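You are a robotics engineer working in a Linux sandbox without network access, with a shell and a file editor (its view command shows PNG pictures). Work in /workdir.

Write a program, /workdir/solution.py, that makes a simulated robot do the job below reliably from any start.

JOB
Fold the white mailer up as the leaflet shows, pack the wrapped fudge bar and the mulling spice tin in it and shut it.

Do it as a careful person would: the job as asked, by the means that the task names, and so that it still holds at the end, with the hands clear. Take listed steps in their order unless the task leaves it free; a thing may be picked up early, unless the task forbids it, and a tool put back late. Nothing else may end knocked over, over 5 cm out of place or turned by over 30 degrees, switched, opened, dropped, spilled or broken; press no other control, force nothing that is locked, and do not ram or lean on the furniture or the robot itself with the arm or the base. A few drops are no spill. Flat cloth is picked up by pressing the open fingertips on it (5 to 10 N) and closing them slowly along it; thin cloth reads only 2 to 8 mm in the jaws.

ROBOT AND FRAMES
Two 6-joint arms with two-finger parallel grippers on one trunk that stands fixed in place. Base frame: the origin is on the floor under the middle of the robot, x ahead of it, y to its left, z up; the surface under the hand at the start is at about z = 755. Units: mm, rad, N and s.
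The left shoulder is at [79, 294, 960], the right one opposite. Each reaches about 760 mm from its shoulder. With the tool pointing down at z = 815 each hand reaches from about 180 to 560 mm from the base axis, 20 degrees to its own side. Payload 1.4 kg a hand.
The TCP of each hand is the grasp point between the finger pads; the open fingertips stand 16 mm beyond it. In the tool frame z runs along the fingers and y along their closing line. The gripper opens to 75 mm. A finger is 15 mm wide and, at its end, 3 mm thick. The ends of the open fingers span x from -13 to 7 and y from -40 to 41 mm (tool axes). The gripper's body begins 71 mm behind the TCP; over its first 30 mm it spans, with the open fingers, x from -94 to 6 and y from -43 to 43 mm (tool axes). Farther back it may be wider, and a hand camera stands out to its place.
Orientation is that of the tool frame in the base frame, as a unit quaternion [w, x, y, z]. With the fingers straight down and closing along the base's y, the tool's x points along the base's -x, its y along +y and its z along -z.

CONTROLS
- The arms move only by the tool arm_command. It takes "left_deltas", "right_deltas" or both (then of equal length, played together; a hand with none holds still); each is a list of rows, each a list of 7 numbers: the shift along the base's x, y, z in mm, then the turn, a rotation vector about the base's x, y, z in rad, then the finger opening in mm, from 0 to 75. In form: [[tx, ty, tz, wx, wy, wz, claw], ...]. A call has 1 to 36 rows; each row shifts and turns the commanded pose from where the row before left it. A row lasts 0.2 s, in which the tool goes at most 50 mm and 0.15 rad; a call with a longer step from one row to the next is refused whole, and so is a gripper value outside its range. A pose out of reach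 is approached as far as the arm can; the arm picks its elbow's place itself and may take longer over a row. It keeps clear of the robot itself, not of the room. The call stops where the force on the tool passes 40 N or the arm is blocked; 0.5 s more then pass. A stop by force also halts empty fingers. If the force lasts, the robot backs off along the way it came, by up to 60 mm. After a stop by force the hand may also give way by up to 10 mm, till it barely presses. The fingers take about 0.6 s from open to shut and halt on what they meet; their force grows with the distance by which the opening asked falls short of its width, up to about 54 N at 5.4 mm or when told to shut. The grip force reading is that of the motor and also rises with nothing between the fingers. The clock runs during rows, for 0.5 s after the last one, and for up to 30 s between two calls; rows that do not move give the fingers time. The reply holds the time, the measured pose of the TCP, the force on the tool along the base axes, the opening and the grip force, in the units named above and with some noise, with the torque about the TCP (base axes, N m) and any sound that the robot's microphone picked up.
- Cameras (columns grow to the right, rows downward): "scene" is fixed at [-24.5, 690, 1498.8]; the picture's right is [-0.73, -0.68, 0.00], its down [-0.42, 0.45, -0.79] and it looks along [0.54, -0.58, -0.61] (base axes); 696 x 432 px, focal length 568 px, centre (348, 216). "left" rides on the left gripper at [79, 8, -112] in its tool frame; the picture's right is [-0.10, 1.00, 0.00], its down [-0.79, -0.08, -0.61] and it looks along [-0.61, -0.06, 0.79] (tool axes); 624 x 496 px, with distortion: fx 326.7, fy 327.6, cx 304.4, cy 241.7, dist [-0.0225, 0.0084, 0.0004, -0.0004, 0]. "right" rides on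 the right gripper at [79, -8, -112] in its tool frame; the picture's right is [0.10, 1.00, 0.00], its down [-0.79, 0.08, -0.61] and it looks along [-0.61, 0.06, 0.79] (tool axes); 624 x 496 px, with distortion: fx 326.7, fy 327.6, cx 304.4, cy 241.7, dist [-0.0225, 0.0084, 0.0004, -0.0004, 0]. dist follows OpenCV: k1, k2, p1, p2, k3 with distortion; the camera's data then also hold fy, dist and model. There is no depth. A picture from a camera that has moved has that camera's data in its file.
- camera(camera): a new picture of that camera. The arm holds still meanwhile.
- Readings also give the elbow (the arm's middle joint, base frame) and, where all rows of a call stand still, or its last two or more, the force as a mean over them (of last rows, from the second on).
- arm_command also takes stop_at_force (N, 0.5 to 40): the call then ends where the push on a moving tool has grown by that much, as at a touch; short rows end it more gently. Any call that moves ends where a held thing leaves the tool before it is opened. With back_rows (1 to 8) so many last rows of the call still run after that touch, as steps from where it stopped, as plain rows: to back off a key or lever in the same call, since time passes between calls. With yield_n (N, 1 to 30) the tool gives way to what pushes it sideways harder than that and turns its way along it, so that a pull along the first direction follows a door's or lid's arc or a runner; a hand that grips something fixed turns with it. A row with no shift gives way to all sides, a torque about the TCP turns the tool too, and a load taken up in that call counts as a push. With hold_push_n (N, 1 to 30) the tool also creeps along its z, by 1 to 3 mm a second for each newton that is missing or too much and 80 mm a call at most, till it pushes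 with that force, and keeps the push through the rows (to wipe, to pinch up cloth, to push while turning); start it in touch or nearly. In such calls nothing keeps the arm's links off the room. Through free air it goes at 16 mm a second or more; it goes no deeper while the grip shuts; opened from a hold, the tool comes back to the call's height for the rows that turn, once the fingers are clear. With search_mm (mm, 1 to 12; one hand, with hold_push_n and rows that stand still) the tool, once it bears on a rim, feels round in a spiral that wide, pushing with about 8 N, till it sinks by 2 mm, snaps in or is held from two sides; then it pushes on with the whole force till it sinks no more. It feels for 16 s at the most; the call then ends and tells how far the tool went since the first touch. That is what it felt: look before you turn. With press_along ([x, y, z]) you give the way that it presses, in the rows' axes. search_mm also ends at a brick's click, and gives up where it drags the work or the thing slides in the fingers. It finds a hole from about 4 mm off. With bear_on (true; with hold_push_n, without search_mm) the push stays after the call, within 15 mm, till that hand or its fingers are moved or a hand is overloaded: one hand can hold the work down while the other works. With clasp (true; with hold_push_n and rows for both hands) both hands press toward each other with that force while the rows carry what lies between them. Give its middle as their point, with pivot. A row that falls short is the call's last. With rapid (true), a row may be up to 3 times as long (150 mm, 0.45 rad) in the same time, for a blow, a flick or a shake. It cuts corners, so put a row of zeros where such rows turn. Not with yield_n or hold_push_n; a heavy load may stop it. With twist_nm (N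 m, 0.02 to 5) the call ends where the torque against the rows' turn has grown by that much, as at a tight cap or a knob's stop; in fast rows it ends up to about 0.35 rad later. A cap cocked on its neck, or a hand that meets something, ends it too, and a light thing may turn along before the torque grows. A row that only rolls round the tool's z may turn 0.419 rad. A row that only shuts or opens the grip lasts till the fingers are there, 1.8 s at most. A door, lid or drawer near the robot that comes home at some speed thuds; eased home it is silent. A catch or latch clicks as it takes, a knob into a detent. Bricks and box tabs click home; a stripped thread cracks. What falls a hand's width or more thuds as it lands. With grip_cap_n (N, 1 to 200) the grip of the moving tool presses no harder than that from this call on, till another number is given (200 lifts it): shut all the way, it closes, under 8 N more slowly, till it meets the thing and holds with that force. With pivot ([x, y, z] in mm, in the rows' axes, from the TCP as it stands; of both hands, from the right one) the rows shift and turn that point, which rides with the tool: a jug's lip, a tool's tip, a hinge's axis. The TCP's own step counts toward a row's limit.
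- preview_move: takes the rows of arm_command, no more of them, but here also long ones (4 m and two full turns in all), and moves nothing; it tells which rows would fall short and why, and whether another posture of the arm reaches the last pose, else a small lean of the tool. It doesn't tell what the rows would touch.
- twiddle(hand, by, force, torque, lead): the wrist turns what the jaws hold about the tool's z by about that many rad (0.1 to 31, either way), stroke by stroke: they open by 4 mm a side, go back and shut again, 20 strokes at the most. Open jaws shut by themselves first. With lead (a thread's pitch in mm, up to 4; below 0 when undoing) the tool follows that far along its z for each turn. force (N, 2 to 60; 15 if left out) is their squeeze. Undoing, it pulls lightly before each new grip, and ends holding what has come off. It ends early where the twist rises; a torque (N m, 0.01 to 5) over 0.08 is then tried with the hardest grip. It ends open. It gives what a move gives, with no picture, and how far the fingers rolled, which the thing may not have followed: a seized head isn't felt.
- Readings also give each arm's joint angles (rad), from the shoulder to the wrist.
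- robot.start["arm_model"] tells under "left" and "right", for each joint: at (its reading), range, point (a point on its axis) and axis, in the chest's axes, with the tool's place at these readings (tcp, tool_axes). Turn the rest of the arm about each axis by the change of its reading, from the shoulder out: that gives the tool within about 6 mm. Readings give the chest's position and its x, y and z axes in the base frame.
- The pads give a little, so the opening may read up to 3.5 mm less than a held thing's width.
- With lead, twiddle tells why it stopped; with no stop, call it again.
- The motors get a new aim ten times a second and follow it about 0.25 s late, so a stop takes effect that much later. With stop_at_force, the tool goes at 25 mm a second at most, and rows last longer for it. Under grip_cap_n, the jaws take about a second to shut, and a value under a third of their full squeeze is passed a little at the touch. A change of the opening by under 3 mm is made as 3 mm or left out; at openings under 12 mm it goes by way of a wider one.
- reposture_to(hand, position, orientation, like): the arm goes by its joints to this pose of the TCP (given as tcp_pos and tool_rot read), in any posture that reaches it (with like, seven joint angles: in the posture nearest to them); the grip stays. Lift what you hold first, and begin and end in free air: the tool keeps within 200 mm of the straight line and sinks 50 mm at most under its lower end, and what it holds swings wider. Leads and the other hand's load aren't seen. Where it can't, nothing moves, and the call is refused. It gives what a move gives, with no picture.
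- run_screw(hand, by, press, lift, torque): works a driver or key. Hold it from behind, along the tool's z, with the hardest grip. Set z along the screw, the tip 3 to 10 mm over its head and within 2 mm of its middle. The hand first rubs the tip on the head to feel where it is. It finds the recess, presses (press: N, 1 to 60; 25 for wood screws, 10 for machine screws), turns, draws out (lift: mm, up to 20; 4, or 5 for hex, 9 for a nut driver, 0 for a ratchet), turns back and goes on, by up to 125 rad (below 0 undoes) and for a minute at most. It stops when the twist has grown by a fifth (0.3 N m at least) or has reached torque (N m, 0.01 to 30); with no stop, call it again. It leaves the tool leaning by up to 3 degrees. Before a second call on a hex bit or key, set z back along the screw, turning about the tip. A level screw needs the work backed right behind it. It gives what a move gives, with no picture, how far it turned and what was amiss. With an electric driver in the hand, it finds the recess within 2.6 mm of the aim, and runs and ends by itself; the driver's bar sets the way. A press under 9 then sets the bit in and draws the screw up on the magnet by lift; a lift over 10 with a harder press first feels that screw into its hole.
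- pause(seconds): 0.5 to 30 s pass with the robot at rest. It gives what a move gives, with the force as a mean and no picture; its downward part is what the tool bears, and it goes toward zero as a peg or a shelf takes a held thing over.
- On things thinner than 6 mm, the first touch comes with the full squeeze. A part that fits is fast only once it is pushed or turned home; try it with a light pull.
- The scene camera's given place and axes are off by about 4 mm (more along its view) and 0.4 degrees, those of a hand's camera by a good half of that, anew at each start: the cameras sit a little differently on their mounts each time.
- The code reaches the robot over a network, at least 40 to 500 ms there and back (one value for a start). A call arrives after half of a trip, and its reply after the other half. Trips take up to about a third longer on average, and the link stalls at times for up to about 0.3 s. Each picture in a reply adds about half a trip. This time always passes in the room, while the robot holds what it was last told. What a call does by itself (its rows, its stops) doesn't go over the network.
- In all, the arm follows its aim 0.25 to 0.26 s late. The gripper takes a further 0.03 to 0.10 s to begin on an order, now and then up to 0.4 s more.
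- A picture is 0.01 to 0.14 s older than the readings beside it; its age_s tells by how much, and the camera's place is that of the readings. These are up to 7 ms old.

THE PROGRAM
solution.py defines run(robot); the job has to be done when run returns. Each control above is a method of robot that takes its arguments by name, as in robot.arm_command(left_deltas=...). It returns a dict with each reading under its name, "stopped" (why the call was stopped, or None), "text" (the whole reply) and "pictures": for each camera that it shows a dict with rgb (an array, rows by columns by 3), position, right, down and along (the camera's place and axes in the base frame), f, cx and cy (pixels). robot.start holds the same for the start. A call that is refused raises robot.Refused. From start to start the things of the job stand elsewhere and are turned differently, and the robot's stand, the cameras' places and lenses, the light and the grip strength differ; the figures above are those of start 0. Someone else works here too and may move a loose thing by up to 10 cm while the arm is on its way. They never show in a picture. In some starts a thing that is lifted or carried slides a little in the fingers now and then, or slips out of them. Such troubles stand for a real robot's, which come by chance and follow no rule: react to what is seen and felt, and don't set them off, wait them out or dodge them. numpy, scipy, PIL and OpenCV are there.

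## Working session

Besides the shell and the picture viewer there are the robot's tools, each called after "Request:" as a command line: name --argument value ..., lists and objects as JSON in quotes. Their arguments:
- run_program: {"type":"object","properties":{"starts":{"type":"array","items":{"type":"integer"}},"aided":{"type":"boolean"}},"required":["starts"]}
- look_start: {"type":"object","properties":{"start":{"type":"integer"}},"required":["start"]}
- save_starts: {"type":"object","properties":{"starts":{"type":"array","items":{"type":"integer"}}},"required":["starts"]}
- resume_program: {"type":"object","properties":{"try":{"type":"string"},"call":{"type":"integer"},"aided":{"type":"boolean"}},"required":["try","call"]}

Start 0 reads:
time_s: 0.0
left_tcp_pos: [341.7, 198.7, 967.6]
left_tool_rot: [0.003, 0.0, 1.0, -0.001]
left_wrist_force: [0.6, -0.7, -0.8]
left_torque: [0.04, 0.01, -0.01]
left_width: 75.0
left_finger_force: 0.0
left_joint angles: [0.302, 0.258, 0.0, 1.58, 1.299, 1.571, 0.3]
left_elbow: [143.9, 274.0, 1215.1]
right_tcp_pos: [286.3, -427.8, 996.7]
right_tool_rot: [0.0, 0.002, 1.0, -0.006]
right_wrist_force: [0.4, -0.1, 0.6]
right_torque: [0.02, 0.01, -0.01]
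right_width: 75.0
right_finger_force: 0.1
right_joint angles: [-0.435, 0.099, 0.0, 1.655, 1.382, 1.581, -0.431]
right_elbow: [102.0, -319.1, 1223.0]
chest position: [-0.1, 0.2, 960.1]
chest axes: [[1.0, 0.0, 0.0], [0.0, 1.0, 0.0], [0.0, 0.0, 1.0]]
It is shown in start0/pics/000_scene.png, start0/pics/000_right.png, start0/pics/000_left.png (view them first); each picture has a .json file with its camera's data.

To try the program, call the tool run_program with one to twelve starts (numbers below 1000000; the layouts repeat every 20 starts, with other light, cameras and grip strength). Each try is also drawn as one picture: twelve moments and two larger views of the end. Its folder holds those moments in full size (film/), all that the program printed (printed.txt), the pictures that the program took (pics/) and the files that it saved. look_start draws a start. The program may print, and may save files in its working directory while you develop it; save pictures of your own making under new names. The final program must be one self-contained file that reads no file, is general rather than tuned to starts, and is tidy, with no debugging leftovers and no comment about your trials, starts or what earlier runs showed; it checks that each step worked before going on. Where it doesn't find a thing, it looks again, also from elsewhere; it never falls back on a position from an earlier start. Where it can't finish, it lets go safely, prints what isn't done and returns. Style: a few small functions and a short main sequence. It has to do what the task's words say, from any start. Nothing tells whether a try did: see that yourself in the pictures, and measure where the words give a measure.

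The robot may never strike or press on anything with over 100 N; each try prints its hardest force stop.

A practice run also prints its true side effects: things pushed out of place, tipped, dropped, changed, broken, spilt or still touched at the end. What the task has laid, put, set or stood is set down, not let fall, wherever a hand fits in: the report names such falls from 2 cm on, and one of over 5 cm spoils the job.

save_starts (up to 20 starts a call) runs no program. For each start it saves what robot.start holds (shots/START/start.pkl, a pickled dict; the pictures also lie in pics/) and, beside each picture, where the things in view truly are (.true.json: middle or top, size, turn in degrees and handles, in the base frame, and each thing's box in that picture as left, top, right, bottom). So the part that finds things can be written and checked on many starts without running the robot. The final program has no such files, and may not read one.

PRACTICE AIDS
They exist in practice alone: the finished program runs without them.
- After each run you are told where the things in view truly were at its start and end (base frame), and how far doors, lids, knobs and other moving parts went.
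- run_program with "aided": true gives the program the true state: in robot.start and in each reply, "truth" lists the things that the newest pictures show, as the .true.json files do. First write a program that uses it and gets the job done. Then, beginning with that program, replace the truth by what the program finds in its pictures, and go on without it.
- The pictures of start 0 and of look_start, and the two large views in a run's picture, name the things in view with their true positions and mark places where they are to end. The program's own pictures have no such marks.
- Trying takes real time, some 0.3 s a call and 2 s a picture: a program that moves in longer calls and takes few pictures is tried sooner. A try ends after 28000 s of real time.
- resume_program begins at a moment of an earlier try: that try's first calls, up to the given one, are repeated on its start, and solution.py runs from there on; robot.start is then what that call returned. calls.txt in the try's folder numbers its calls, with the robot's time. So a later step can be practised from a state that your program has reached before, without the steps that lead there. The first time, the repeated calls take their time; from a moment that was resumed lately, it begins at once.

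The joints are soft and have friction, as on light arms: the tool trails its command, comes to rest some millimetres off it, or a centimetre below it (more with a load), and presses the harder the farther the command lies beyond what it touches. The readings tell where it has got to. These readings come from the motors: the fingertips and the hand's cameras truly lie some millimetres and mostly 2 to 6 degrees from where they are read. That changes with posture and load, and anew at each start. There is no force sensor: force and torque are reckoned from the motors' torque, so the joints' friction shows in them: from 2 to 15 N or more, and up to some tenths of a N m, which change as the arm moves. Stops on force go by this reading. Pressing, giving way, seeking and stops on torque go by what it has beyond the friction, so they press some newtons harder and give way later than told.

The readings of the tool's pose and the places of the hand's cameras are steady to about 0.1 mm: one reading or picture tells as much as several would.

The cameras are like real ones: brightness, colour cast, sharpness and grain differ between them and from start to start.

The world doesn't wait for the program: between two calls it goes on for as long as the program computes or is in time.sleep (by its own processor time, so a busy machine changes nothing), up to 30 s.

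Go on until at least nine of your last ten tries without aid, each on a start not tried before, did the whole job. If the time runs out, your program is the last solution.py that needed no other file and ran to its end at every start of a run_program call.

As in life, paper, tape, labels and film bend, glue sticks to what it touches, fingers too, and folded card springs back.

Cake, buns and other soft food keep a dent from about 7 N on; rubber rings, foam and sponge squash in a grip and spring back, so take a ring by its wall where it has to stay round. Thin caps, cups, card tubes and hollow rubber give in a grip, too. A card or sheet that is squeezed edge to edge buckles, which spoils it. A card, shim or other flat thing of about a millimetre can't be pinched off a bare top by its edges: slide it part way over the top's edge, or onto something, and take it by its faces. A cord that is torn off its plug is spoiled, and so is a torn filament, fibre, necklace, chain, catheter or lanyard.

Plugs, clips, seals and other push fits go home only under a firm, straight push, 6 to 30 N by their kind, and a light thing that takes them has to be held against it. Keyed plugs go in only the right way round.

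```bash
cd /workdir; ls -laR . | head -50; cat start0/pics/*.json
```

```text
.:
total 16
drwxr-xr-x  4 agent agent 4096 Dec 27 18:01 .
drwxr-xr-x 22 root  root  4096 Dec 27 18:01 ..
drwxr-xr-x  2 agent agent 4096 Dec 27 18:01 pics
drwxr-xr-x  3 agent agent 4096 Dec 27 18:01 start0

./pics:
total 8
drwxr-xr-x 2 agent agent 4096 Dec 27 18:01 .
drwxr-xr-x 4 agent agent 4096 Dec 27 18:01 ..

./start0:
total 12
drwxr-xr-x 3 agent agent 4096 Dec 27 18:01 .
drwxr-xr-x 4 agent agent 4096 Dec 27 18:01 ..
drwxr-xr-x 2 agent agent 4096 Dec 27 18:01 pics

./start0/pics:
total 1292
drwxr-xr-x 2 agent agent   4096 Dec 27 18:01 .
drwxr-xr-x 3 agent agent   4096 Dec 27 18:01 ..
-rw-r--r-- 1 agent agent    276 Jan  1  1970 000_left.json
-rw-r--r-- 1 agent agent 340960 Jan  1  1970 000_left.png
-rw-r--r-- 1 agent agent    277 Jan  1  1970 000_right.json
-rw-r--r-- 1 agent agent 445911 Jan  1  1970 000_right.png
-rw-r--r-- 1 agent agent    196 Jan  1  1970 000_scene.json
-rw-r--r-- 1 agent agent 508682 Jan  1  1970 000_scene.png
{"position": [261.6, 206.8, 1079.4], "right": [0.0988, 0.9951, -0.0027], "down": [0.7853, -0.0763, 0.6144], "along": [0.6112, -0.0628, -0.789], "f": 326.7, "cx": 304.4, "cy": 241.7, "fy": 327.6, "dist": [-0.0225, 0.0084, 0.0004, -0.0004, 0], "model": "radial", "age_s": 0.033}{"position": [206.0, -433.1, 1108.2], "right": [-0.0926, 0.9956, -0.0122], "down": [0.7887, 0.0808, 0.6095], "along": [0.6077, 0.0469, -0.7928], "f": 326.7, "cx": 304.4, "cy": 241.7, "fy": 327.6, "dist": [-0.0225, 0.0084, 0.0004, -0.0004, 0], "model": "radial", "age_s": 0.021}{"position": [-24.5, 690.0, 1498.8], "right": [-0.7288, -0.6848, 0.0], "down": [-0.4194, 0.4464, -0.7904], "along": [0.5413, -0.576, -0.6125], "f": 568.1, "cx": 348.0, "cy": 216.0, "age_s": 0.055}
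```

View /workdir/start0/pics/000_scene.png

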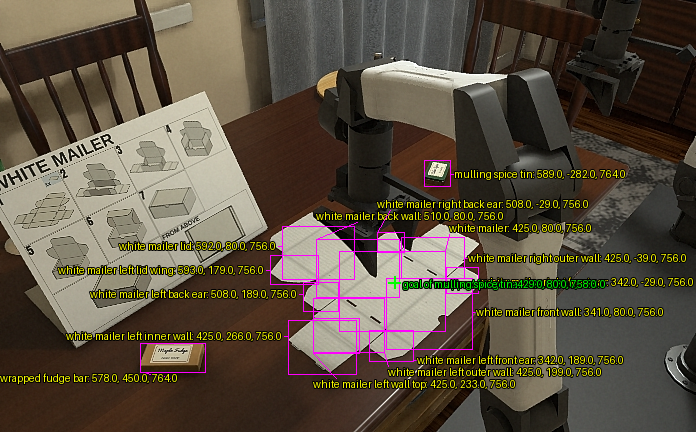

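View /workdir/start0/pics/000_left.png

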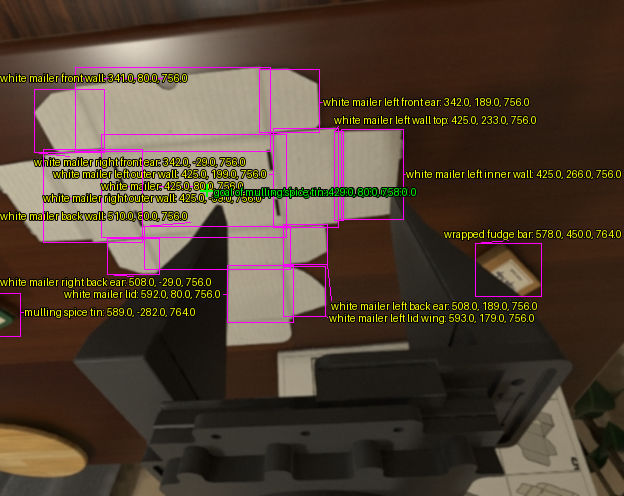

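View /workdir/start0/pics/000_right.png

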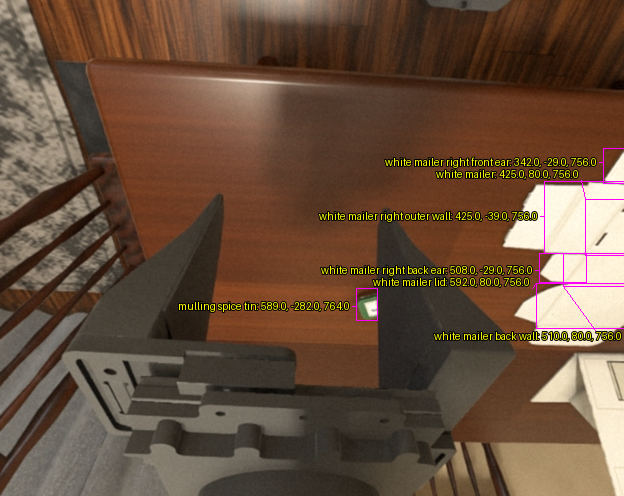

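Request:
save_starts --starts '[0,1,2,3,4,5,6,7,8,9,10,11,12,13,14,15,16,17,18,19]'

```text
shots/0: start.pkl, pics/000_scene.true.json, pics/000_right.true.json, pics/000_left.true.json
shots/1: start.pkl, pics/000_scene.true.json, pics/000_right.true.json, pics/000_left.true.json
shots/2: start.pkl, pics/000_scene.true.json, pics/000_right.true.json, pics/000_left.true.json
shots/3: start.pkl, pics/000_scene.true.json, pics/000_right.true.json, pics/000_left.true.json
shots/4: start.pkl, pics/000_scene.true.json, pics/000_right.true.json, pics/000_left.true.json
shots/5: start.pkl, pics/000_scene.true.json, pics/000_right.true.json, pics/000_left.true.json
shots/6: start.pkl, pics/000_scene.true.json, pics/000_right.true.json, pics/000_left.true.json
shots/7: start.pkl, pics/000_scene.true.json, pics/000_right.true.json, pics/000_left.true.json
shots/8: start.pkl, pics/000_scene.true.json, pics/000_right.true.json, pics/000_left.true.json
shots/9: start.pkl, pics/000_scene.true.json, pics/000_right.true.json, pics/000_left.true.json
shots/10: start.pkl, pics/000_scene.true.json, pics/000_right.true.json, pics/000_left.true.json
shots/11: start.pkl, pics/000_scene.true.json, pics/000_right.true.json, pics/000_left.true.json
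shots/12: start.pkl, pics/000_scene.true.json, pics/000_right.true.json, pics/000_left.true.json
shots/13: start.pkl, pics/000_scene.true.json, pics/000_right.true.json, pics/000_left.true.json
shots/14: start.pkl, pics/000_scene.true.json, pics/000_right.true.json, pics/000_left.true.json
shots/15: start.pkl, pics/000_scene.true.json, pics/000_right.true.json, pics/000_left.true.json
shots/16: start.pkl, pics/000_scene.true.json, pics/000_right.true.json, pics/000_left.true.json
shots/17: start.pkl, pics/000_scene.true.json, pics/000_right.true.json, pics/000_left.true.json
shots/18: start.pkl, pics/000_scene.true.json, pics/000_right.true.json, pics/000_left.true.json
shots/19: start.pkl, pics/000_scene.true.json, pics/000_right.true.json, pics/000_left.true.json
```

```bash
cd /workdir; ls -R shots | head -40; nproc; free -g; python3 -V; pip list 2>/dev/null
```

```text
shots:
0
1
10
11
12
13
14
15
16
17
18
19
2
3
4
5
6
7
8
9

shots/0:
pics
start.pkl

shots/0/pics:
000_left.json
000_left.png
000_left.true.json
000_right.json
000_right.png
000_right.true.json
000_scene.json
000_scene.png
000_scene.true.json

shots/1:
pics
start.pkl
2
               total        used        free      shared  buff/cache   available
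Mem:               3           0           3           0           0           3
Swap:              0           0           0
Python 3.13.15
```

```bash
cd /workdir; cat shots/0/pics/000_scene.true.json; echo; cat shots/1/pics/000_scene.true.json; echo; python3 -c "
import pickle
d=pickle.load(open('shots/0/start.pkl','rb'))
for k,v in d.items():
    if k=='pictures':
        for c,p in v.items(): print(c,{a:(b.shape if hasattr(b,'shape') else b) for a,b in p.items()})
    else: print(k,v)
import numpy,scipy,cv2,PIL
print(numpy.__version__,scipy.__version__,cv2.__version__,PIL.__version__)
"; python3 -c "help('modules')" 2>/dev/null | head -120
```

```text
{"time_s": 0.0, "things": [{"name": "white mailer", "centre": [425.0, 80.0, 756.0], "size": [176.0, 108.0, 3.0], "yaw": -90.0, "tilt": 0, "foot_top_z": [755.0, 758.0], "box": [339, 251, 445, 331]}, {"name": "wrapped fudge bar", "centre": [578.0, 450.0, 764.0], "size": [92.0, 46.0, 18.0], "yaw": -136.0, "tilt": 0, "foot_top_z": [755.0, 773.0], "box": [140, 343, 205, 372]}, {"name": "white mailer inside", "top": [429.0, 80.0, 758.0], "size": [132.0, 81.0], "yaw": -90.0}, {"name": "mulling spice tin", "centre": [589.0, -282.0, 764.0], "size": [81.0, 49.0, 18.0], "yaw": -66.0, "tilt": 0, "foot_top_z": [755.0, 773.0], "box": [424, 160, 450, 186]}, {"name": "white mailer left front ear", "centre": [342.0, 189.0, 756.0], "handles": [[346.0, 207.0, 756.0]], "moves": "turns", "axis": [1.0, 0.0, 0.0], "pivot": [340.0, 165.0, 756.0], "now": -0.0, "shut_open": [90.0, 0.0], "box": [369, 330, 413, 361]}, {"name": "white mailer left outer wall", "centre": [425.0, 199.0, 756.0], "moves": "turns", "axis": [1.0, 0.0, 0.0], "pivot": [425.0, 168.0, 756.0], "now": -0.0, "shut_open": [90.0, 0.0], "box": [313, 298, 384, 352]}, {"name": "white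 mailer left wall top", "centre": [425.0, 233.0, 756.0], "moves": "turns", "axis": [1.0, 0.0, 0.0], "pivot": [425.0, 229.0, 756.0], "now": 0.0, "shut_open": [90.0, 0.0], "box": [313, 318, 359, 353]}, {"name": "white mailer left inner wall", "centre": [425.0, 266.0, 756.0], "handles": [[425.0, 288.0, 756.0]], "moves": "turns", "axis": [1.0, 0.0, 0.0], "pivot": [425.0, 236.0, 756.0], "now": 0.0, "shut_open": [90.0, 0.0], "box": [288, 320, 356, 374]}, {"name": "white mailer front wall", "centre": [341.0, 80.0, 756.0], "moves": "turns", "axis": [0.0, 1.0, 0.0], "pivot": [371.0, 80.0, 756.0], "now": 0.0, "shut_open": [90.0, 0.0], "box": [386, 278, 472, 349]}, {"name": "white mailer left back ear", "centre": [508.0, 189.0, 756.0], "handles": [[504.0, 207.0, 756.0]], "moves": "turns", "axis": [1.0, 0.0, 0.0], "pivot": [510.0, 165.0, 756.0], "now": 0.0, "shut_open": [90.0, 0.0], "box": [303, 282, 338, 311]}, {"name": "white mailer back wall", "centre": [510.0, 80.0, 756.0], "moves": "turns", "axis": [0.0, -1.0, 0.0], "pivot": [479.0, 80.0, 756.0], "now": -0.0, "shut_open": [90.0, 0.0], "box": [316, 239, 399, 297]}, {"name": "white mailer right front ear", "centre": [342.0, -29.0, 756.0], "handles": [[346.0, -47.0, 756.0]], "moves": "turns", "axis": [-1.0, 0.0, 0.0], "pivot": [340.0, -5.0, 756.0], "now": -0.0, "shut_open": [90.0, 0.0], "box": [446, 267, 478, 293]}, {"name": "white mailer left lid wing", "centre": [593.0, 179.0, 756.0], "handles": [[603.0, 201.0, 756.0]], "moves": "turns", "axis": [1.0, 0.0, 0.0], "pivot": [591.0, 157.0, 756.0], "now": 0.0, "shut_open": [90.0, 0.0], "box": [270, 255, 318, 284]}, {"name": "white mailer right outer wall", "centre": [425.0, -39.0, 756.0], "moves": "turns", "axis": [-1.0, 0.0, 0.0], "pivot": [425.0, -8.0, 756.0], "now": -0.0, "shut_open":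 [90.0, 0.0], "box": [401, 237, 464, 278]}, {"name": "white mailer lid", "centre": [592.0, 80.0, 756.0], "moves": "turns", "axis": [0.0, -1.0, 0.0], "pivot": [540.0, 80.0, 756.0], "now": -0.0, "shut_open": [90.0, 0.0], "box": [282, 226, 354, 279]}, {"name": "white mailer right back ear", "centre": [508.0, -29.0, 756.0], "handles": [[504.0, -47.0, 756.0]], "moves": "turns", "axis": [-1.0, 0.0, 0.0], "pivot": [510.0, -5.0, 756.0], "now": 0.0, "shut_open": [90.0, 0.0], "box": [377, 232, 404, 252]}]}
{"time_s": 0.0, "things": [{"name": "white mailer", "centre": [325.0, 80.0, 756.0], "size": [176.0, 108.0, 3.0], "yaw": -90.0, "tilt": 0, "foot_top_z": [755.0, 758.0], "box": [252, 254, 351, 347]}, {"name": "wrapped fudge bar", "centre": [493.0, 380.0, 764.0], "size": [92.0, 46.0, 18.0], "yaw": 13.0, "tilt": 0, "foot_top_z": [755.0, 773.0], "box": [265, 149, 307, 185]}, {"name": "white mailer inside", "top": [329.0, 80.0, 758.0], "size": [132.0, 81.0], "yaw": -90.0}, {"name": "mulling spice tin", "centre": [490.0, -304.0, 764.0], "size": [81.0, 49.0, 18.0], "yaw": -168.0, "tilt": 0, "foot_top_z": [755.0, 773.0], "box": [499, 373, 530, 390]}, {"name": "white mailer left inner wall", "centre": [325.0, 266.0, 756.0], "handles": [[325.0, 288.0, 756.0]], "moves": "turns", "axis": [1.0, 0.0, 0.0], "pivot": [325.0, 236.0, 756.0], "now": 0.0, "shut_open": [90.0, 0.0], "box": [222, 216, 278, 257]}, {"name": "white mailer left wall top", "centre": [325.0, 233.0, 756.0], "moves": "turns", "axis": [1.0, 0.0, 0.0], "pivot": [325.0, 229.0, 756.0], "now": 0.0, "shut_open": [90.0, 0.0], "box": [235, 233, 280, 259]}, {"name": "white mailer right inner wall", "centre": [325.0, -106.0, 756.0], "handles": [[325.0, -128.0, 756.0]], "moves": "turns", "axis": [-1.0, 0.0, 0.0], "pivot": [325.0, -76.0,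 756.0], "now": 0.0, "shut_open": [90.0, 0.0], "box": [327, 341, 393, 381]}, {"name": "white mailer left front ear", "centre": [242.0, 189.0, 756.0], "handles": [[246.0, 207.0, 756.0]], "moves": "turns", "axis": [1.0, 0.0, 0.0], "pivot": [240.0, 165.0, 756.0], "now": -0.0, "shut_open": [90.0, 0.0], "box": [220, 267, 251, 297]}, {"name": "white mailer left outer wall", "centre": [325.0, 199.0, 756.0], "moves": "turns", "axis": [1.0, 0.0, 0.0], "pivot": [325.0, 168.0, 756.0], "now": -0.0, "shut_open": [90.0, 0.0], "box": [235, 234, 298, 281]}, {"name": "white mailer right wall top", "centre": [325.0, -73.0, 756.0], "moves": "turns", "axis": [-1.0, 0.0, 0.0], "pivot": [325.0, -69.0, 756.0], "now": 0.0, "shut_open": [90.0, 0.0], "box": [325, 338, 373, 373]}, {"name": "white mailer left back ear", "centre": [408.0, 189.0, 756.0], "handles": [[404.0, 207.0, 756.0]], "moves": "turns", "axis": [1.0, 0.0, 0.0], "pivot": [410.0, 165.0, 756.0], "now": 0.0, "shut_open": [90.0, 0.0], "box": [288, 229, 322, 253]}, {"name": "white mailer right outer wall", "centre": [325.0, -39.0, 756.0], "moves": "turns", "axis": [-1.0, 0.0, 0.0], "pivot": [325.0, -8.0, 756.0], "now": -0.0, "shut_open": [90.0, 0.0], "box": [304, 314, 373, 373]}]}
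stopped None
text time_s: 0.0
left_tcp_pos: [341.7, 198.7, 967.6]
left_tool_rot: [0.003, 0.0, 1.0, -0.001]
left_wrist_force: [0.6, -0.7, -0.8]
left_torque: [0.04, 0.01, -0.01]
left_width: 75.0
left_finger_force: 0.0
left_joint angles: [0.302, 0.258, 0.0, 1.58, 1.299, 1.571, 0.3]
left_elbow: [143.9, 274.0, 1215.1]
right_tcp_pos: [286.3, -427.8, 996.7]
right_tool_rot: [0.0, 0.002, 1.0, -0.006]
right_wrist_force: [0.4, -0.1, 0.6]
right_torque: [0.02, 0.01, -0.01]
right_width: 75.0
right_finger_force: 0.1
right_joint angles: [-0.435, 0.099, 0.0, 1.655, 1.382, 1.581, -0.431]
right_elbow: [102.0, -319.1, 1223.0]
chest position: [-0.1, 0.2, 960.1]
chest axes: [[1.0, 0.0, 0.0], [0.0, 1.0, 0.0], [0.0, 0.0, 1.0]]
time_s 0.0
left_tcp_pos [341.7, 198.7, 967.6]
left_tool_rot [0.003, 0.0, 1.0, -0.001]
left_wrist_force [0.6, -0.7, -0.8]
left_torque [0.04, 0.01, -0.01]
left_width 75.0
left_finger_force 0.0
left_joint angles [0.302, 0.258, 0.0, 1.58, 1.299, 1.571, 0.3]
left_elbow [143.9, 274.0, 1215.1]
right_tcp_pos [286.3, -427.8, 996.7]
right_tool_rot [0.0, 0.002, 1.0, -0.006]
right_wrist_force [0.4, -0.1, 0.6]
right_torque [0.02, 0.01, -0.01]
right_width 75.0
right_finger_force 0.1
right_joint angles [-0.435, 0.099, 0.0, 1.655, 1.382, 1.581, -0.431]
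right_elbow [102.0, -319.1, 1223.0]
chest position [-0.1, 0.2, 960.1]
chest axes [[1.0, 0.0, 0.0], [0.0, 1.0, 0.0], [0.0, 0.0, 1.0]]
scene {'position': (3,), 'right': (3,), 'down': (3,), 'along': (3,), 'f': 568.1, 'cx': 348.0, 'cy': 216.0, 'age_s': 0.055, 'rgb': (432, 696, 3)}
right {'position': (3,), 'right': (3,), 'down': (3,), 'along': (3,), 'f': 326.7, 'cx': 304.4, 'cy': 241.7, 'fy': 327.6, 'dist': (5,), 'model': 'radial', 'age_s': 0.021, 'rgb': (496, 624, 3)}
left {'position': (3,), 'right': (3,), 'down': (3,), 'along': (3,), 'f': 326.7, 'cx': 304.4, 'cy': 241.7, 'fy': 327.6, 'dist': (5,), 'model': 'radial', 'age_s': 0.033, 'rgb': (496, 624, 3)}
arm_model {'left': {'at': [0.30107, 0.25918, 0.0, 1.57952, 1.29783, 1.56992, 0.30037], 'range': [[-2.58309, 3.01942], [-1.53589, 2.05949], [0.0, 0.0], [0.03491, 3.05433], [-1.53589, 1.53589], [0.03491, 3.10669], [-2.05949, 2.05949]], 'point': [[60.0, 300.0, -40.9], [79.1, 294.0, 0.0], [79.1, 294.0, 0.0], [143.7, 274.0, 255.2], [384.5, 199.2, 248.2], [422.6, 187.4, 174.4], [385.0, 199.0, 138.9]], 'axis': [[0.0, 0.0, -1.0], [0.2965, 0.955, 0.0], [0.0, 0.0, 0.0], [0.2965, 0.955, 0.0], [0.2965, 0.955, 0.0], [0.955, -0.2965, 0.0051], [-0.0046, 0.0023, 1.0]], 'slides': [False, False, False, False, False, False, False], 'tcp': [341.6, 198.8, 7.7], 'tool_axes': [[-1.0, 0.0007, -0.0046], [0.0007, 1.0, -0.0023], [0.0046, -0.0023, -1.0]]}, 'right': {'at': [-0.43546, 0.09931, 0.0, 1.65475, 1.38282, 1.58144, -0.4311], 'range': [[-2.58309, 3.01942], [-1.53589, 2.05949], [0.0, 0.0], [0.03491, 3.05433], [-1.53589, 1.53589], [0.03491, 3.10669], [-2.05949, 2.05949]], 'point': [[60.0, -300.0, -40.9], [78.1, -308.4, 0.0], [78.1, -308.4, 0.0], [101.9, -319.5, 262.7], [330.2, -425.7, 277.0], [366.3, -442.5, 203.2], [330.5, -426.3, 167.7]], 'axis':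 [[0.0, 0.0, 1.0], [0.4218, 0.9067, 0.0], [0.0, 0.0, 0.0], [0.4218, 0.9067, 0.0], [0.4218, 0.9067, 0.0], [-0.9067, 0.4218, -0.0047], [-0.0003, -0.0117, -0.9999]], 'slides': [False, False, False, False, False, False, False], 'tcp': [286.5, -427.6, 36.7], 'tool_axes': [[-1.0, 0.0043, 0.0002], [0.0043, 0.9999, -0.0117], [-0.0003, -0.0117, -0.9999]]}}
2.3.5 1.16.1 4.12.0 12.3.0

Please wait a moment while I gather a list of all available modules...

OpenGL              _stat               fcntl               readline
PIL                 _statistics         filecmp             reprlib
__future__          _string             fileinput           resource
__hello__           _strptime           fnmatch             rlcompleter
__phello__          _struct             fractions           robot_link
_abc                _suggestions        fsspec              runpy
_aix_support        _symtable           ftplib              sched
_android_support    _sysconfig          functools           scipy
_apple_support      _sysconfigdata__linux_x86_64-linux-gnu gc                  secrets
_ast                _testbuffer         genericpath         select
_asyncio            _testcapi           getopt              selectors
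_bisect             _testclinic         getpass             shelve
_blake2             _testclinic_limited gettext             shlex
_bz2                _testexternalinspection glfw                shutil
_codecs             _testimportmultiple glob                signal
_codecs_cn          _testinternalcapi   graphlib            site
_codecs_hk          _testlimitedcapi    grp                 smtplib
_codecs_iso2022     _testmultiphase     gzip                socket
_codecs_jp          _testsinglephase    hashlib             socketserver
_codecs_kr          _thread             heapq               sqlite3
_codecs_tw          _threading_local    hmac                sre_compile
_collections        _tokenize           html                sre_constants
_collections_abc    _tracemalloc        http                sre_parse
_colorize           _typing             idlelib             ssl
_compat_pickle      _uuid               imaplib             stat
_compression        _warnings           importlib           statistics
_contextvars        _weakref            importlib_resources string
_csv                _weakrefset         inspect             stringprep
_ctypes             _xxtestfuzz         io                  struct
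_ctypes_test        _zoneinfo           ipaddress           subprocess
_curses             abc                 itertools           symtable
_curses_panel       absl                json                sys
_datetime           antigravity         keyword             sysconfig
_dbm                argparse            linecache           syslog
_decimal            array               locale              tabnanny
_elementtree        ast                 logging             tarfile
_functools          asyncio             lzma                tempfile
_gdbm               atexit              mailbox             termios
_hashlib            base64              marshal             test
_heapq              bdb                 math                textwrap
_imp                binascii            mimetypes           this
_interpchannels     bisect              mmap                threading
_interpqueues       builtins            modulefinder        time
_interpreters       bz2                 mujoco              timeit
_io                 cProfile            multiprocessing     tkinter
_ios_support        calendar            netrc               token
_json               cmath               ntpath              tokenize
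_locale             cmd                 nturl2path          tomllib
_lsprof             code                numbers             trace
_lzma               codecs              numpy               traceback
_markupbase         codeop              opcode              tracemalloc
_md5                collections         operator            tty
_multibytecodec     colorsys            optparse            turtle
_multiprocessing    compileall          os                  turtledemo
_opcode             concurrent          pathlib             types
_opcode_metadata    configparser        pdb                 typing
_operator           contextlib          pickle              typing_extensions
_osx_support        contextvars         pickletools         unicodedata
_pickle             copy                pkgutil             unittest
_posixshmem         copyreg             platform            urllib
_posixsubprocess    csv                 plistlib            uuid
_py_abc             ctypes              poplib              venv
_pydatetime         curses              posix               warnings
_pydecimal          cv2                 posixpath           wave
_pyio               dataclasses         pprint              weakref
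_pylong             datetime            profile             webbrowser
_pyrepl             dbm                 pstats              wsgiref
_queue              decimal             pty                 xml
_random             difflib             pwd                 xmlrpc
_sha1               dis                 py_compile          xxlimited
_sha2               doctest             pyclbr              xxlimited_35
_sha3               email               pydoc               xxsubtype
_signal             encodings           pydoc_data          zipapp
_sitebuiltins       ensurepip           pyexpat             zipfile
_socket             enum                queue               zipimport
_sqlite3            errno               quopri              zipp
_sre                etils               random              zlib
_ssl                faulthandler        re                  zoneinfo

Enter any module name to get more help.  Or, type "modules spam" to search
for modules whose name or summary contain the string "spam".
```

View /workdir/shots/0/pics/000_scene.png

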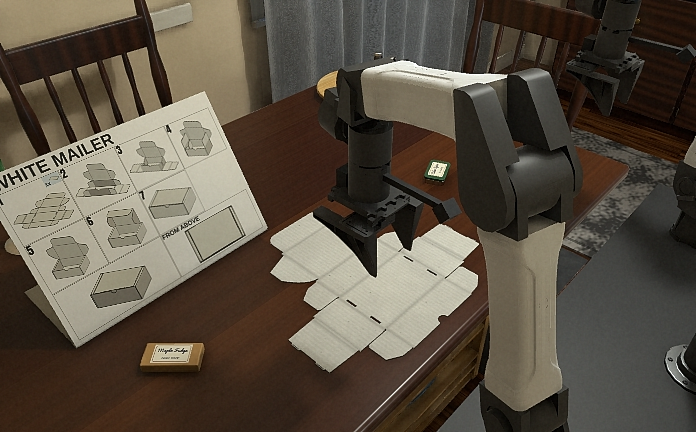

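```bash
cd /workdir; mkdir -p tmp; cat > tmp/mont.py <<'E'
import cv2,numpy as np,json,pickle
ims=[cv2.imread(f'shots/{i}/pics/000_scene.png') for i in range(20)]
for i,im in enumerate(ims): cv2.putText(im,str(i),(5,30),0,1,(0,255,255),2)
for k in range(2):
    sub=ims[k*10:k*10+10]+[np.zeros_like(ims[0])]*2
    m=np.vstack([np.hstack(sub[r*3:r*3+3]) for r in range(4)])
    cv2.imwrite(f'tmp/m{k}.png',m)
for i in range(20):
    th={}
    for c in ['scene','left','right']:
        for t in json.load(open(f'shots/{i}/pics/000_{c}.true.json'))['things']: th[t['name']]=t
    d=pickle.load(open(f'shots/{i}/start.pkl','rb'))
    print(i,[ (n,th[n]['centre'],th[n]['size'],th[n]['yaw']) for n in th if n in('white mailer','wrapped fudge bar','mulling spice tin')], [n for n in th if 'mailer' not in n and n not in ('wrapped fudge bar','mulling spice tin')],d['chest position'],d['pictures']['scene']['position'],d['left_tcp_pos'],d['right_tcp_pos'])
E
python3 tmp/mont.py
python3 -c "
import cv2
im=cv2.imread('/workdir/shots/0/pics/000_scene.png')[80:350,0:280]
cv2.imwrite('/workdir/tmp/a.png',cv2.resize(im,None,fx=4,fy=4,interpolation=cv2.INTER_CUBIC))"
```

```text
0 [('white mailer', [425.0, 80.0, 756.0], [176.0, 108.0, 3.0], -90.0), ('wrapped fudge bar', [578.0, 450.0, 764.0], [92.0, 46.0, 18.0], -136.0), ('mulling spice tin', [589.0, -282.0, 764.0], [81.0, 49.0, 18.0], -66.0)] [] [-0.1, 0.2, 960.1] [ -24.5  690.  1498.8] [341.7, 198.7, 967.6] [286.3, -427.8, 996.7]
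1 [('white mailer', [325.0, 80.0, 756.0], [176.0, 108.0, 3.0], -90.0), ('wrapped fudge bar', [493.0, 380.0, 764.0], [92.0, 46.0, 18.0], 13.0), ('mulling spice tin', [490.0, -304.0, 764.0], [81.0, 49.0, 18.0], -168.0)] [] [0.1, 0.2, 960.1] [  28.3 -447.8 1722.1] [234.1, 491.9, 1015.9] [285.7, -428.7, 965.4]
2 [('white mailer', [275.0, -70.0, 756.0], [176.0, 108.0, 3.0], -90.0), ('wrapped fudge bar', [381.0, 311.0, 764.0], [92.0, 46.0, 18.0], -159.0), ('mulling spice tin', [403.0, -379.0, 764.0], [81.0, 49.0, 18.0], -94.0)] [] [0.1, -0.0, 960.1] [ 215.7  668.2 1492.5] [323.7, 89.0, 968.1] [229.2, -490.4, 1022.1]
3 [('white mailer', [325.0, -70.0, 756.0], [176.0, 108.0, 3.0], -90.0), ('wrapped fudge bar', [454.0, 312.0, 764.0], [92.0, 46.0, 18.0], -7.0), ('mulling spice tin', [457.0, -337.0, 764.0], [81.0, 49.0, 18.0], -98.0)] [] [-0.1, 0.1, 960.1] [  37.4 -296.5 2100.2] [280.7, 435.3, 964.5] [318.8, -230.9, 1020.2]
4 [('white mailer', [375.0, -20.0, 756.0], [176.0, 108.0, 3.0], -90.0), ('wrapped fudge bar', [534.0, 345.0, 764.0], [92.0, 46.0, 18.0], 122.0), ('mulling spice tin', [528.0, -298.0, 764.0], [81.0, 49.0, 18.0], -95.0)] [] [-0.1, -0.1, 959.9] [   3.2  880.7 1770.3] [297.9, 146.4, 968.4] [312.8, -112.8, 968.0]
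5 [('white mailer', [375.0, 130.0, 756.0], [176.0, 108.0, 3.0], -90.0), ('wrapped fudge bar', [511.0, 474.0, 764.0], [92.0, 46.0, 18.0], -93.0), ('mulling spice tin', [544.0, -192.0, 764.0], [81.0, 49.0, 18.0], -44.0)] [] [-0.0, -0.2, 960.0] [-288.4  890.6 1719.9] [311.5, 244.3, 967.7] [299.9, -396.2, 987.0]
6 [('white mailer', [325.0, 80.0, 756.0], [176.0, 108.0, 3.0], -90.0), ('wrapped fudge bar', [445.0, 435.0, 764.0], [92.0, 46.0, 18.0], 145.0), ('mulling spice tin', [476.0, -184.0, 764.0], [81.0, 49.0, 18.0], -95.0)] [] [-0.0, 0.1, 960.0] [  99.   845.5 1391.4] [315.9, 296.4, 967.3] [297.0, -408.1, 996.4]
7 [('white mailer', [375.0, -20.0, 756.0], [176.0, 108.0, 3.0], -90.0), ('wrapped fudge bar', [521.0, 329.0, 764.0], [92.0, 46.0, 18.0], 1.0), ('mulling spice tin', [544.0, -294.0, 764.0], [81.0, 49.0, 18.0], 88.0)] [] [-0.0, 0.1, 959.8] [  80.5  693.5 1441.3] [307.7, 125.4, 968.0] [261.5, -466.0, 965.8]
8 [('white mailer', [275.0, 30.0, 756.0], [176.0, 108.0, 3.0], -90.0), ('wrapped fudge bar', [434.0, 368.0, 764.0], [92.0, 46.0, 18.0], 168.0), ('mulling spice tin', [404.0, -239.0, 764.0], [81.0, 49.0, 18.0], -93.0)] [] [0.1, -0.1, 959.9] [ 184.1  721.6 1543.3] [296.1, 153.8, 968.6] [267.4, -58.7, 968.3]
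9 [('white mailer', [325.0, 80.0, 756.0], [176.0, 108.0, 3.0], -90.0), ('wrapped fudge bar', [388.0, 474.0, 764.0], [92.0, 46.0, 18.0], 20.0), ('mulling spice tin', [479.0, -289.0, 764.0], [81.0, 49.0, 18.0], -103.0)] [] [-0.0, 0.1, 960.2] [ 101.6  724.4 1557.5] [329.9, 217.9, 1002.4] [292.0, -412.4, 966.1]
10 [('white mailer', [425.0, 130.0, 756.0], [176.0, 108.0, 3.0], -90.0), ('wrapped fudge bar', [585.0, 492.0, 764.0], [92.0, 46.0, 18.0], 151.0)] [] [0.0, 0.1, 960.0] [ 105.8 -561.7 1606.4] [214.2, 513.6, 967.4] [298.0, -405.8, 995.4]
11 [('white mailer', [275.0, 80.0, 756.0], [176.0, 108.0, 3.0], -90.0), ('wrapped fudge bar', [428.0, 413.0, 764.0], [92.0, 46.0, 18.0], 25.0), ('mulling spice tin', [401.0, -192.0, 764.0], [81.0, 49.0, 18.0], -94.0)] ['leaflet'] [0.1, 0.0, 960.0] [-324.9 -860.5 2268. ] [336.6, 279.9, 1006.3] [299.4, -404.4, 965.2]
12 [('white mailer', [375.0, 130.0, 756.0], [176.0, 108.0, 3.0], -90.0), ('wrapped fudge bar', [466.0, 458.0, 764.0], [92.0, 46.0, 18.0], 141.0), ('mulling spice tin', [513.0, -240.0, 764.0], [81.0, 49.0, 18.0], -71.0)] [] [0.1, -0.0, 960.0] [  90.3 -445.7 1715.3] [210.3, 515.6, 966.5] [299.4, -400.7, 965.1]
13 [('white mailer', [425.0, 30.0, 756.0], [176.0, 108.0, 3.0], -90.0), ('wrapped fudge bar', [556.0, 348.0, 764.0], [92.0, 46.0, 18.0], -9.0), ('mulling spice tin', [565.0, -311.0, 764.0], [81.0, 49.0, 18.0], -96.0)] [] [0.1, 0.0, 960.0] [ 310.4  664.2 1609.2] [255.3, 474.5, 1000.4] [270.1, -452.1, 1004.5]
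14 [('white mailer', [425.0, 130.0, 756.0], [176.0, 108.0, 3.0], -90.0), ('wrapped fudge bar', [508.0, 504.0, 764.0], [92.0, 46.0, 18.0], -93.0)] [] [0.0, -0.1, 959.9] [ 109.3 -561.4 1590.6] [212.3, 515.2, 1002.0] [297.7, -402.0, 965.0]
15 [('white mailer', [275.0, 80.0, 756.0], [176.0, 108.0, 3.0], -90.0), ('wrapped fudge bar', [384.0, 406.0, 764.0], [92.0, 46.0, 18.0], -44.0), ('mulling spice tin', [430.0, -225.0, 764.0], [81.0, 49.0, 18.0], 97.0)] [] [-0.1, -0.1, 960.0] [ 175.7  765.7 1537.2] [302.3, 252.1, 967.4] [269.5, -40.5, 969.2]
16 [('white mailer', [375.0, 80.0, 756.0], [176.0, 108.0, 3.0], -90.0), ('wrapped fudge bar', [478.0, 421.0, 764.0], [92.0, 46.0, 18.0], -139.0), ('mulling spice tin', [537.0, -223.0, 764.0], [81.0, 49.0, 18.0], 114.0)] [] [-0.1, -0.1, 960.0] [ 267.1  704.5 1614.6] [227.2, 503.2, 967.1] [291.5, -419.9, 1001.0]
17 [('white mailer', [375.0, 130.0, 756.0], [176.0, 108.0, 3.0], -90.0), ('wrapped fudge bar', [461.0, 478.0, 764.0], [92.0, 46.0, 18.0], -77.0), ('mulling spice tin', [527.0, -219.0, 764.0], [81.0, 49.0, 18.0], -117.0)] [] [-0.0, 0.0, 959.9] [  31.8  -49.7 1845.6] [206.7, 517.0, 1025.3] [302.2, -397.9, 964.2]
18 [('white mailer', [275.0, -70.0, 756.0], [176.0, 108.0, 3.0], -90.0), ('wrapped fudge bar', [369.0, 288.0, 764.0], [92.0, 46.0, 18.0], 62.0), ('mulling spice tin', [405.0, -413.0, 764.0], [81.0, 49.0, 18.0], -88.0)] [] [-0.0, -0.0, 960.0] [ 163.   578.5 1582.5] [269.5, 44.7, 989.0] [299.3, -256.0, 1021.0]
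19 [('white mailer', [325.0, 80.0, 756.0], [176.0, 108.0, 3.0], -90.0), ('wrapped fudge bar', [408.0, 457.0, 764.0], [92.0, 46.0, 18.0], -164.0), ('mulling spice tin', [486.0, -292.0, 764.0], [81.0, 49.0, 18.0], 110.0)] [] [-0.1, 0.0, 959.9] [ 102.7 1047.8 1765.8] [332.5, 212.4, 967.8] [292.2, -416.4, 965.2]
```

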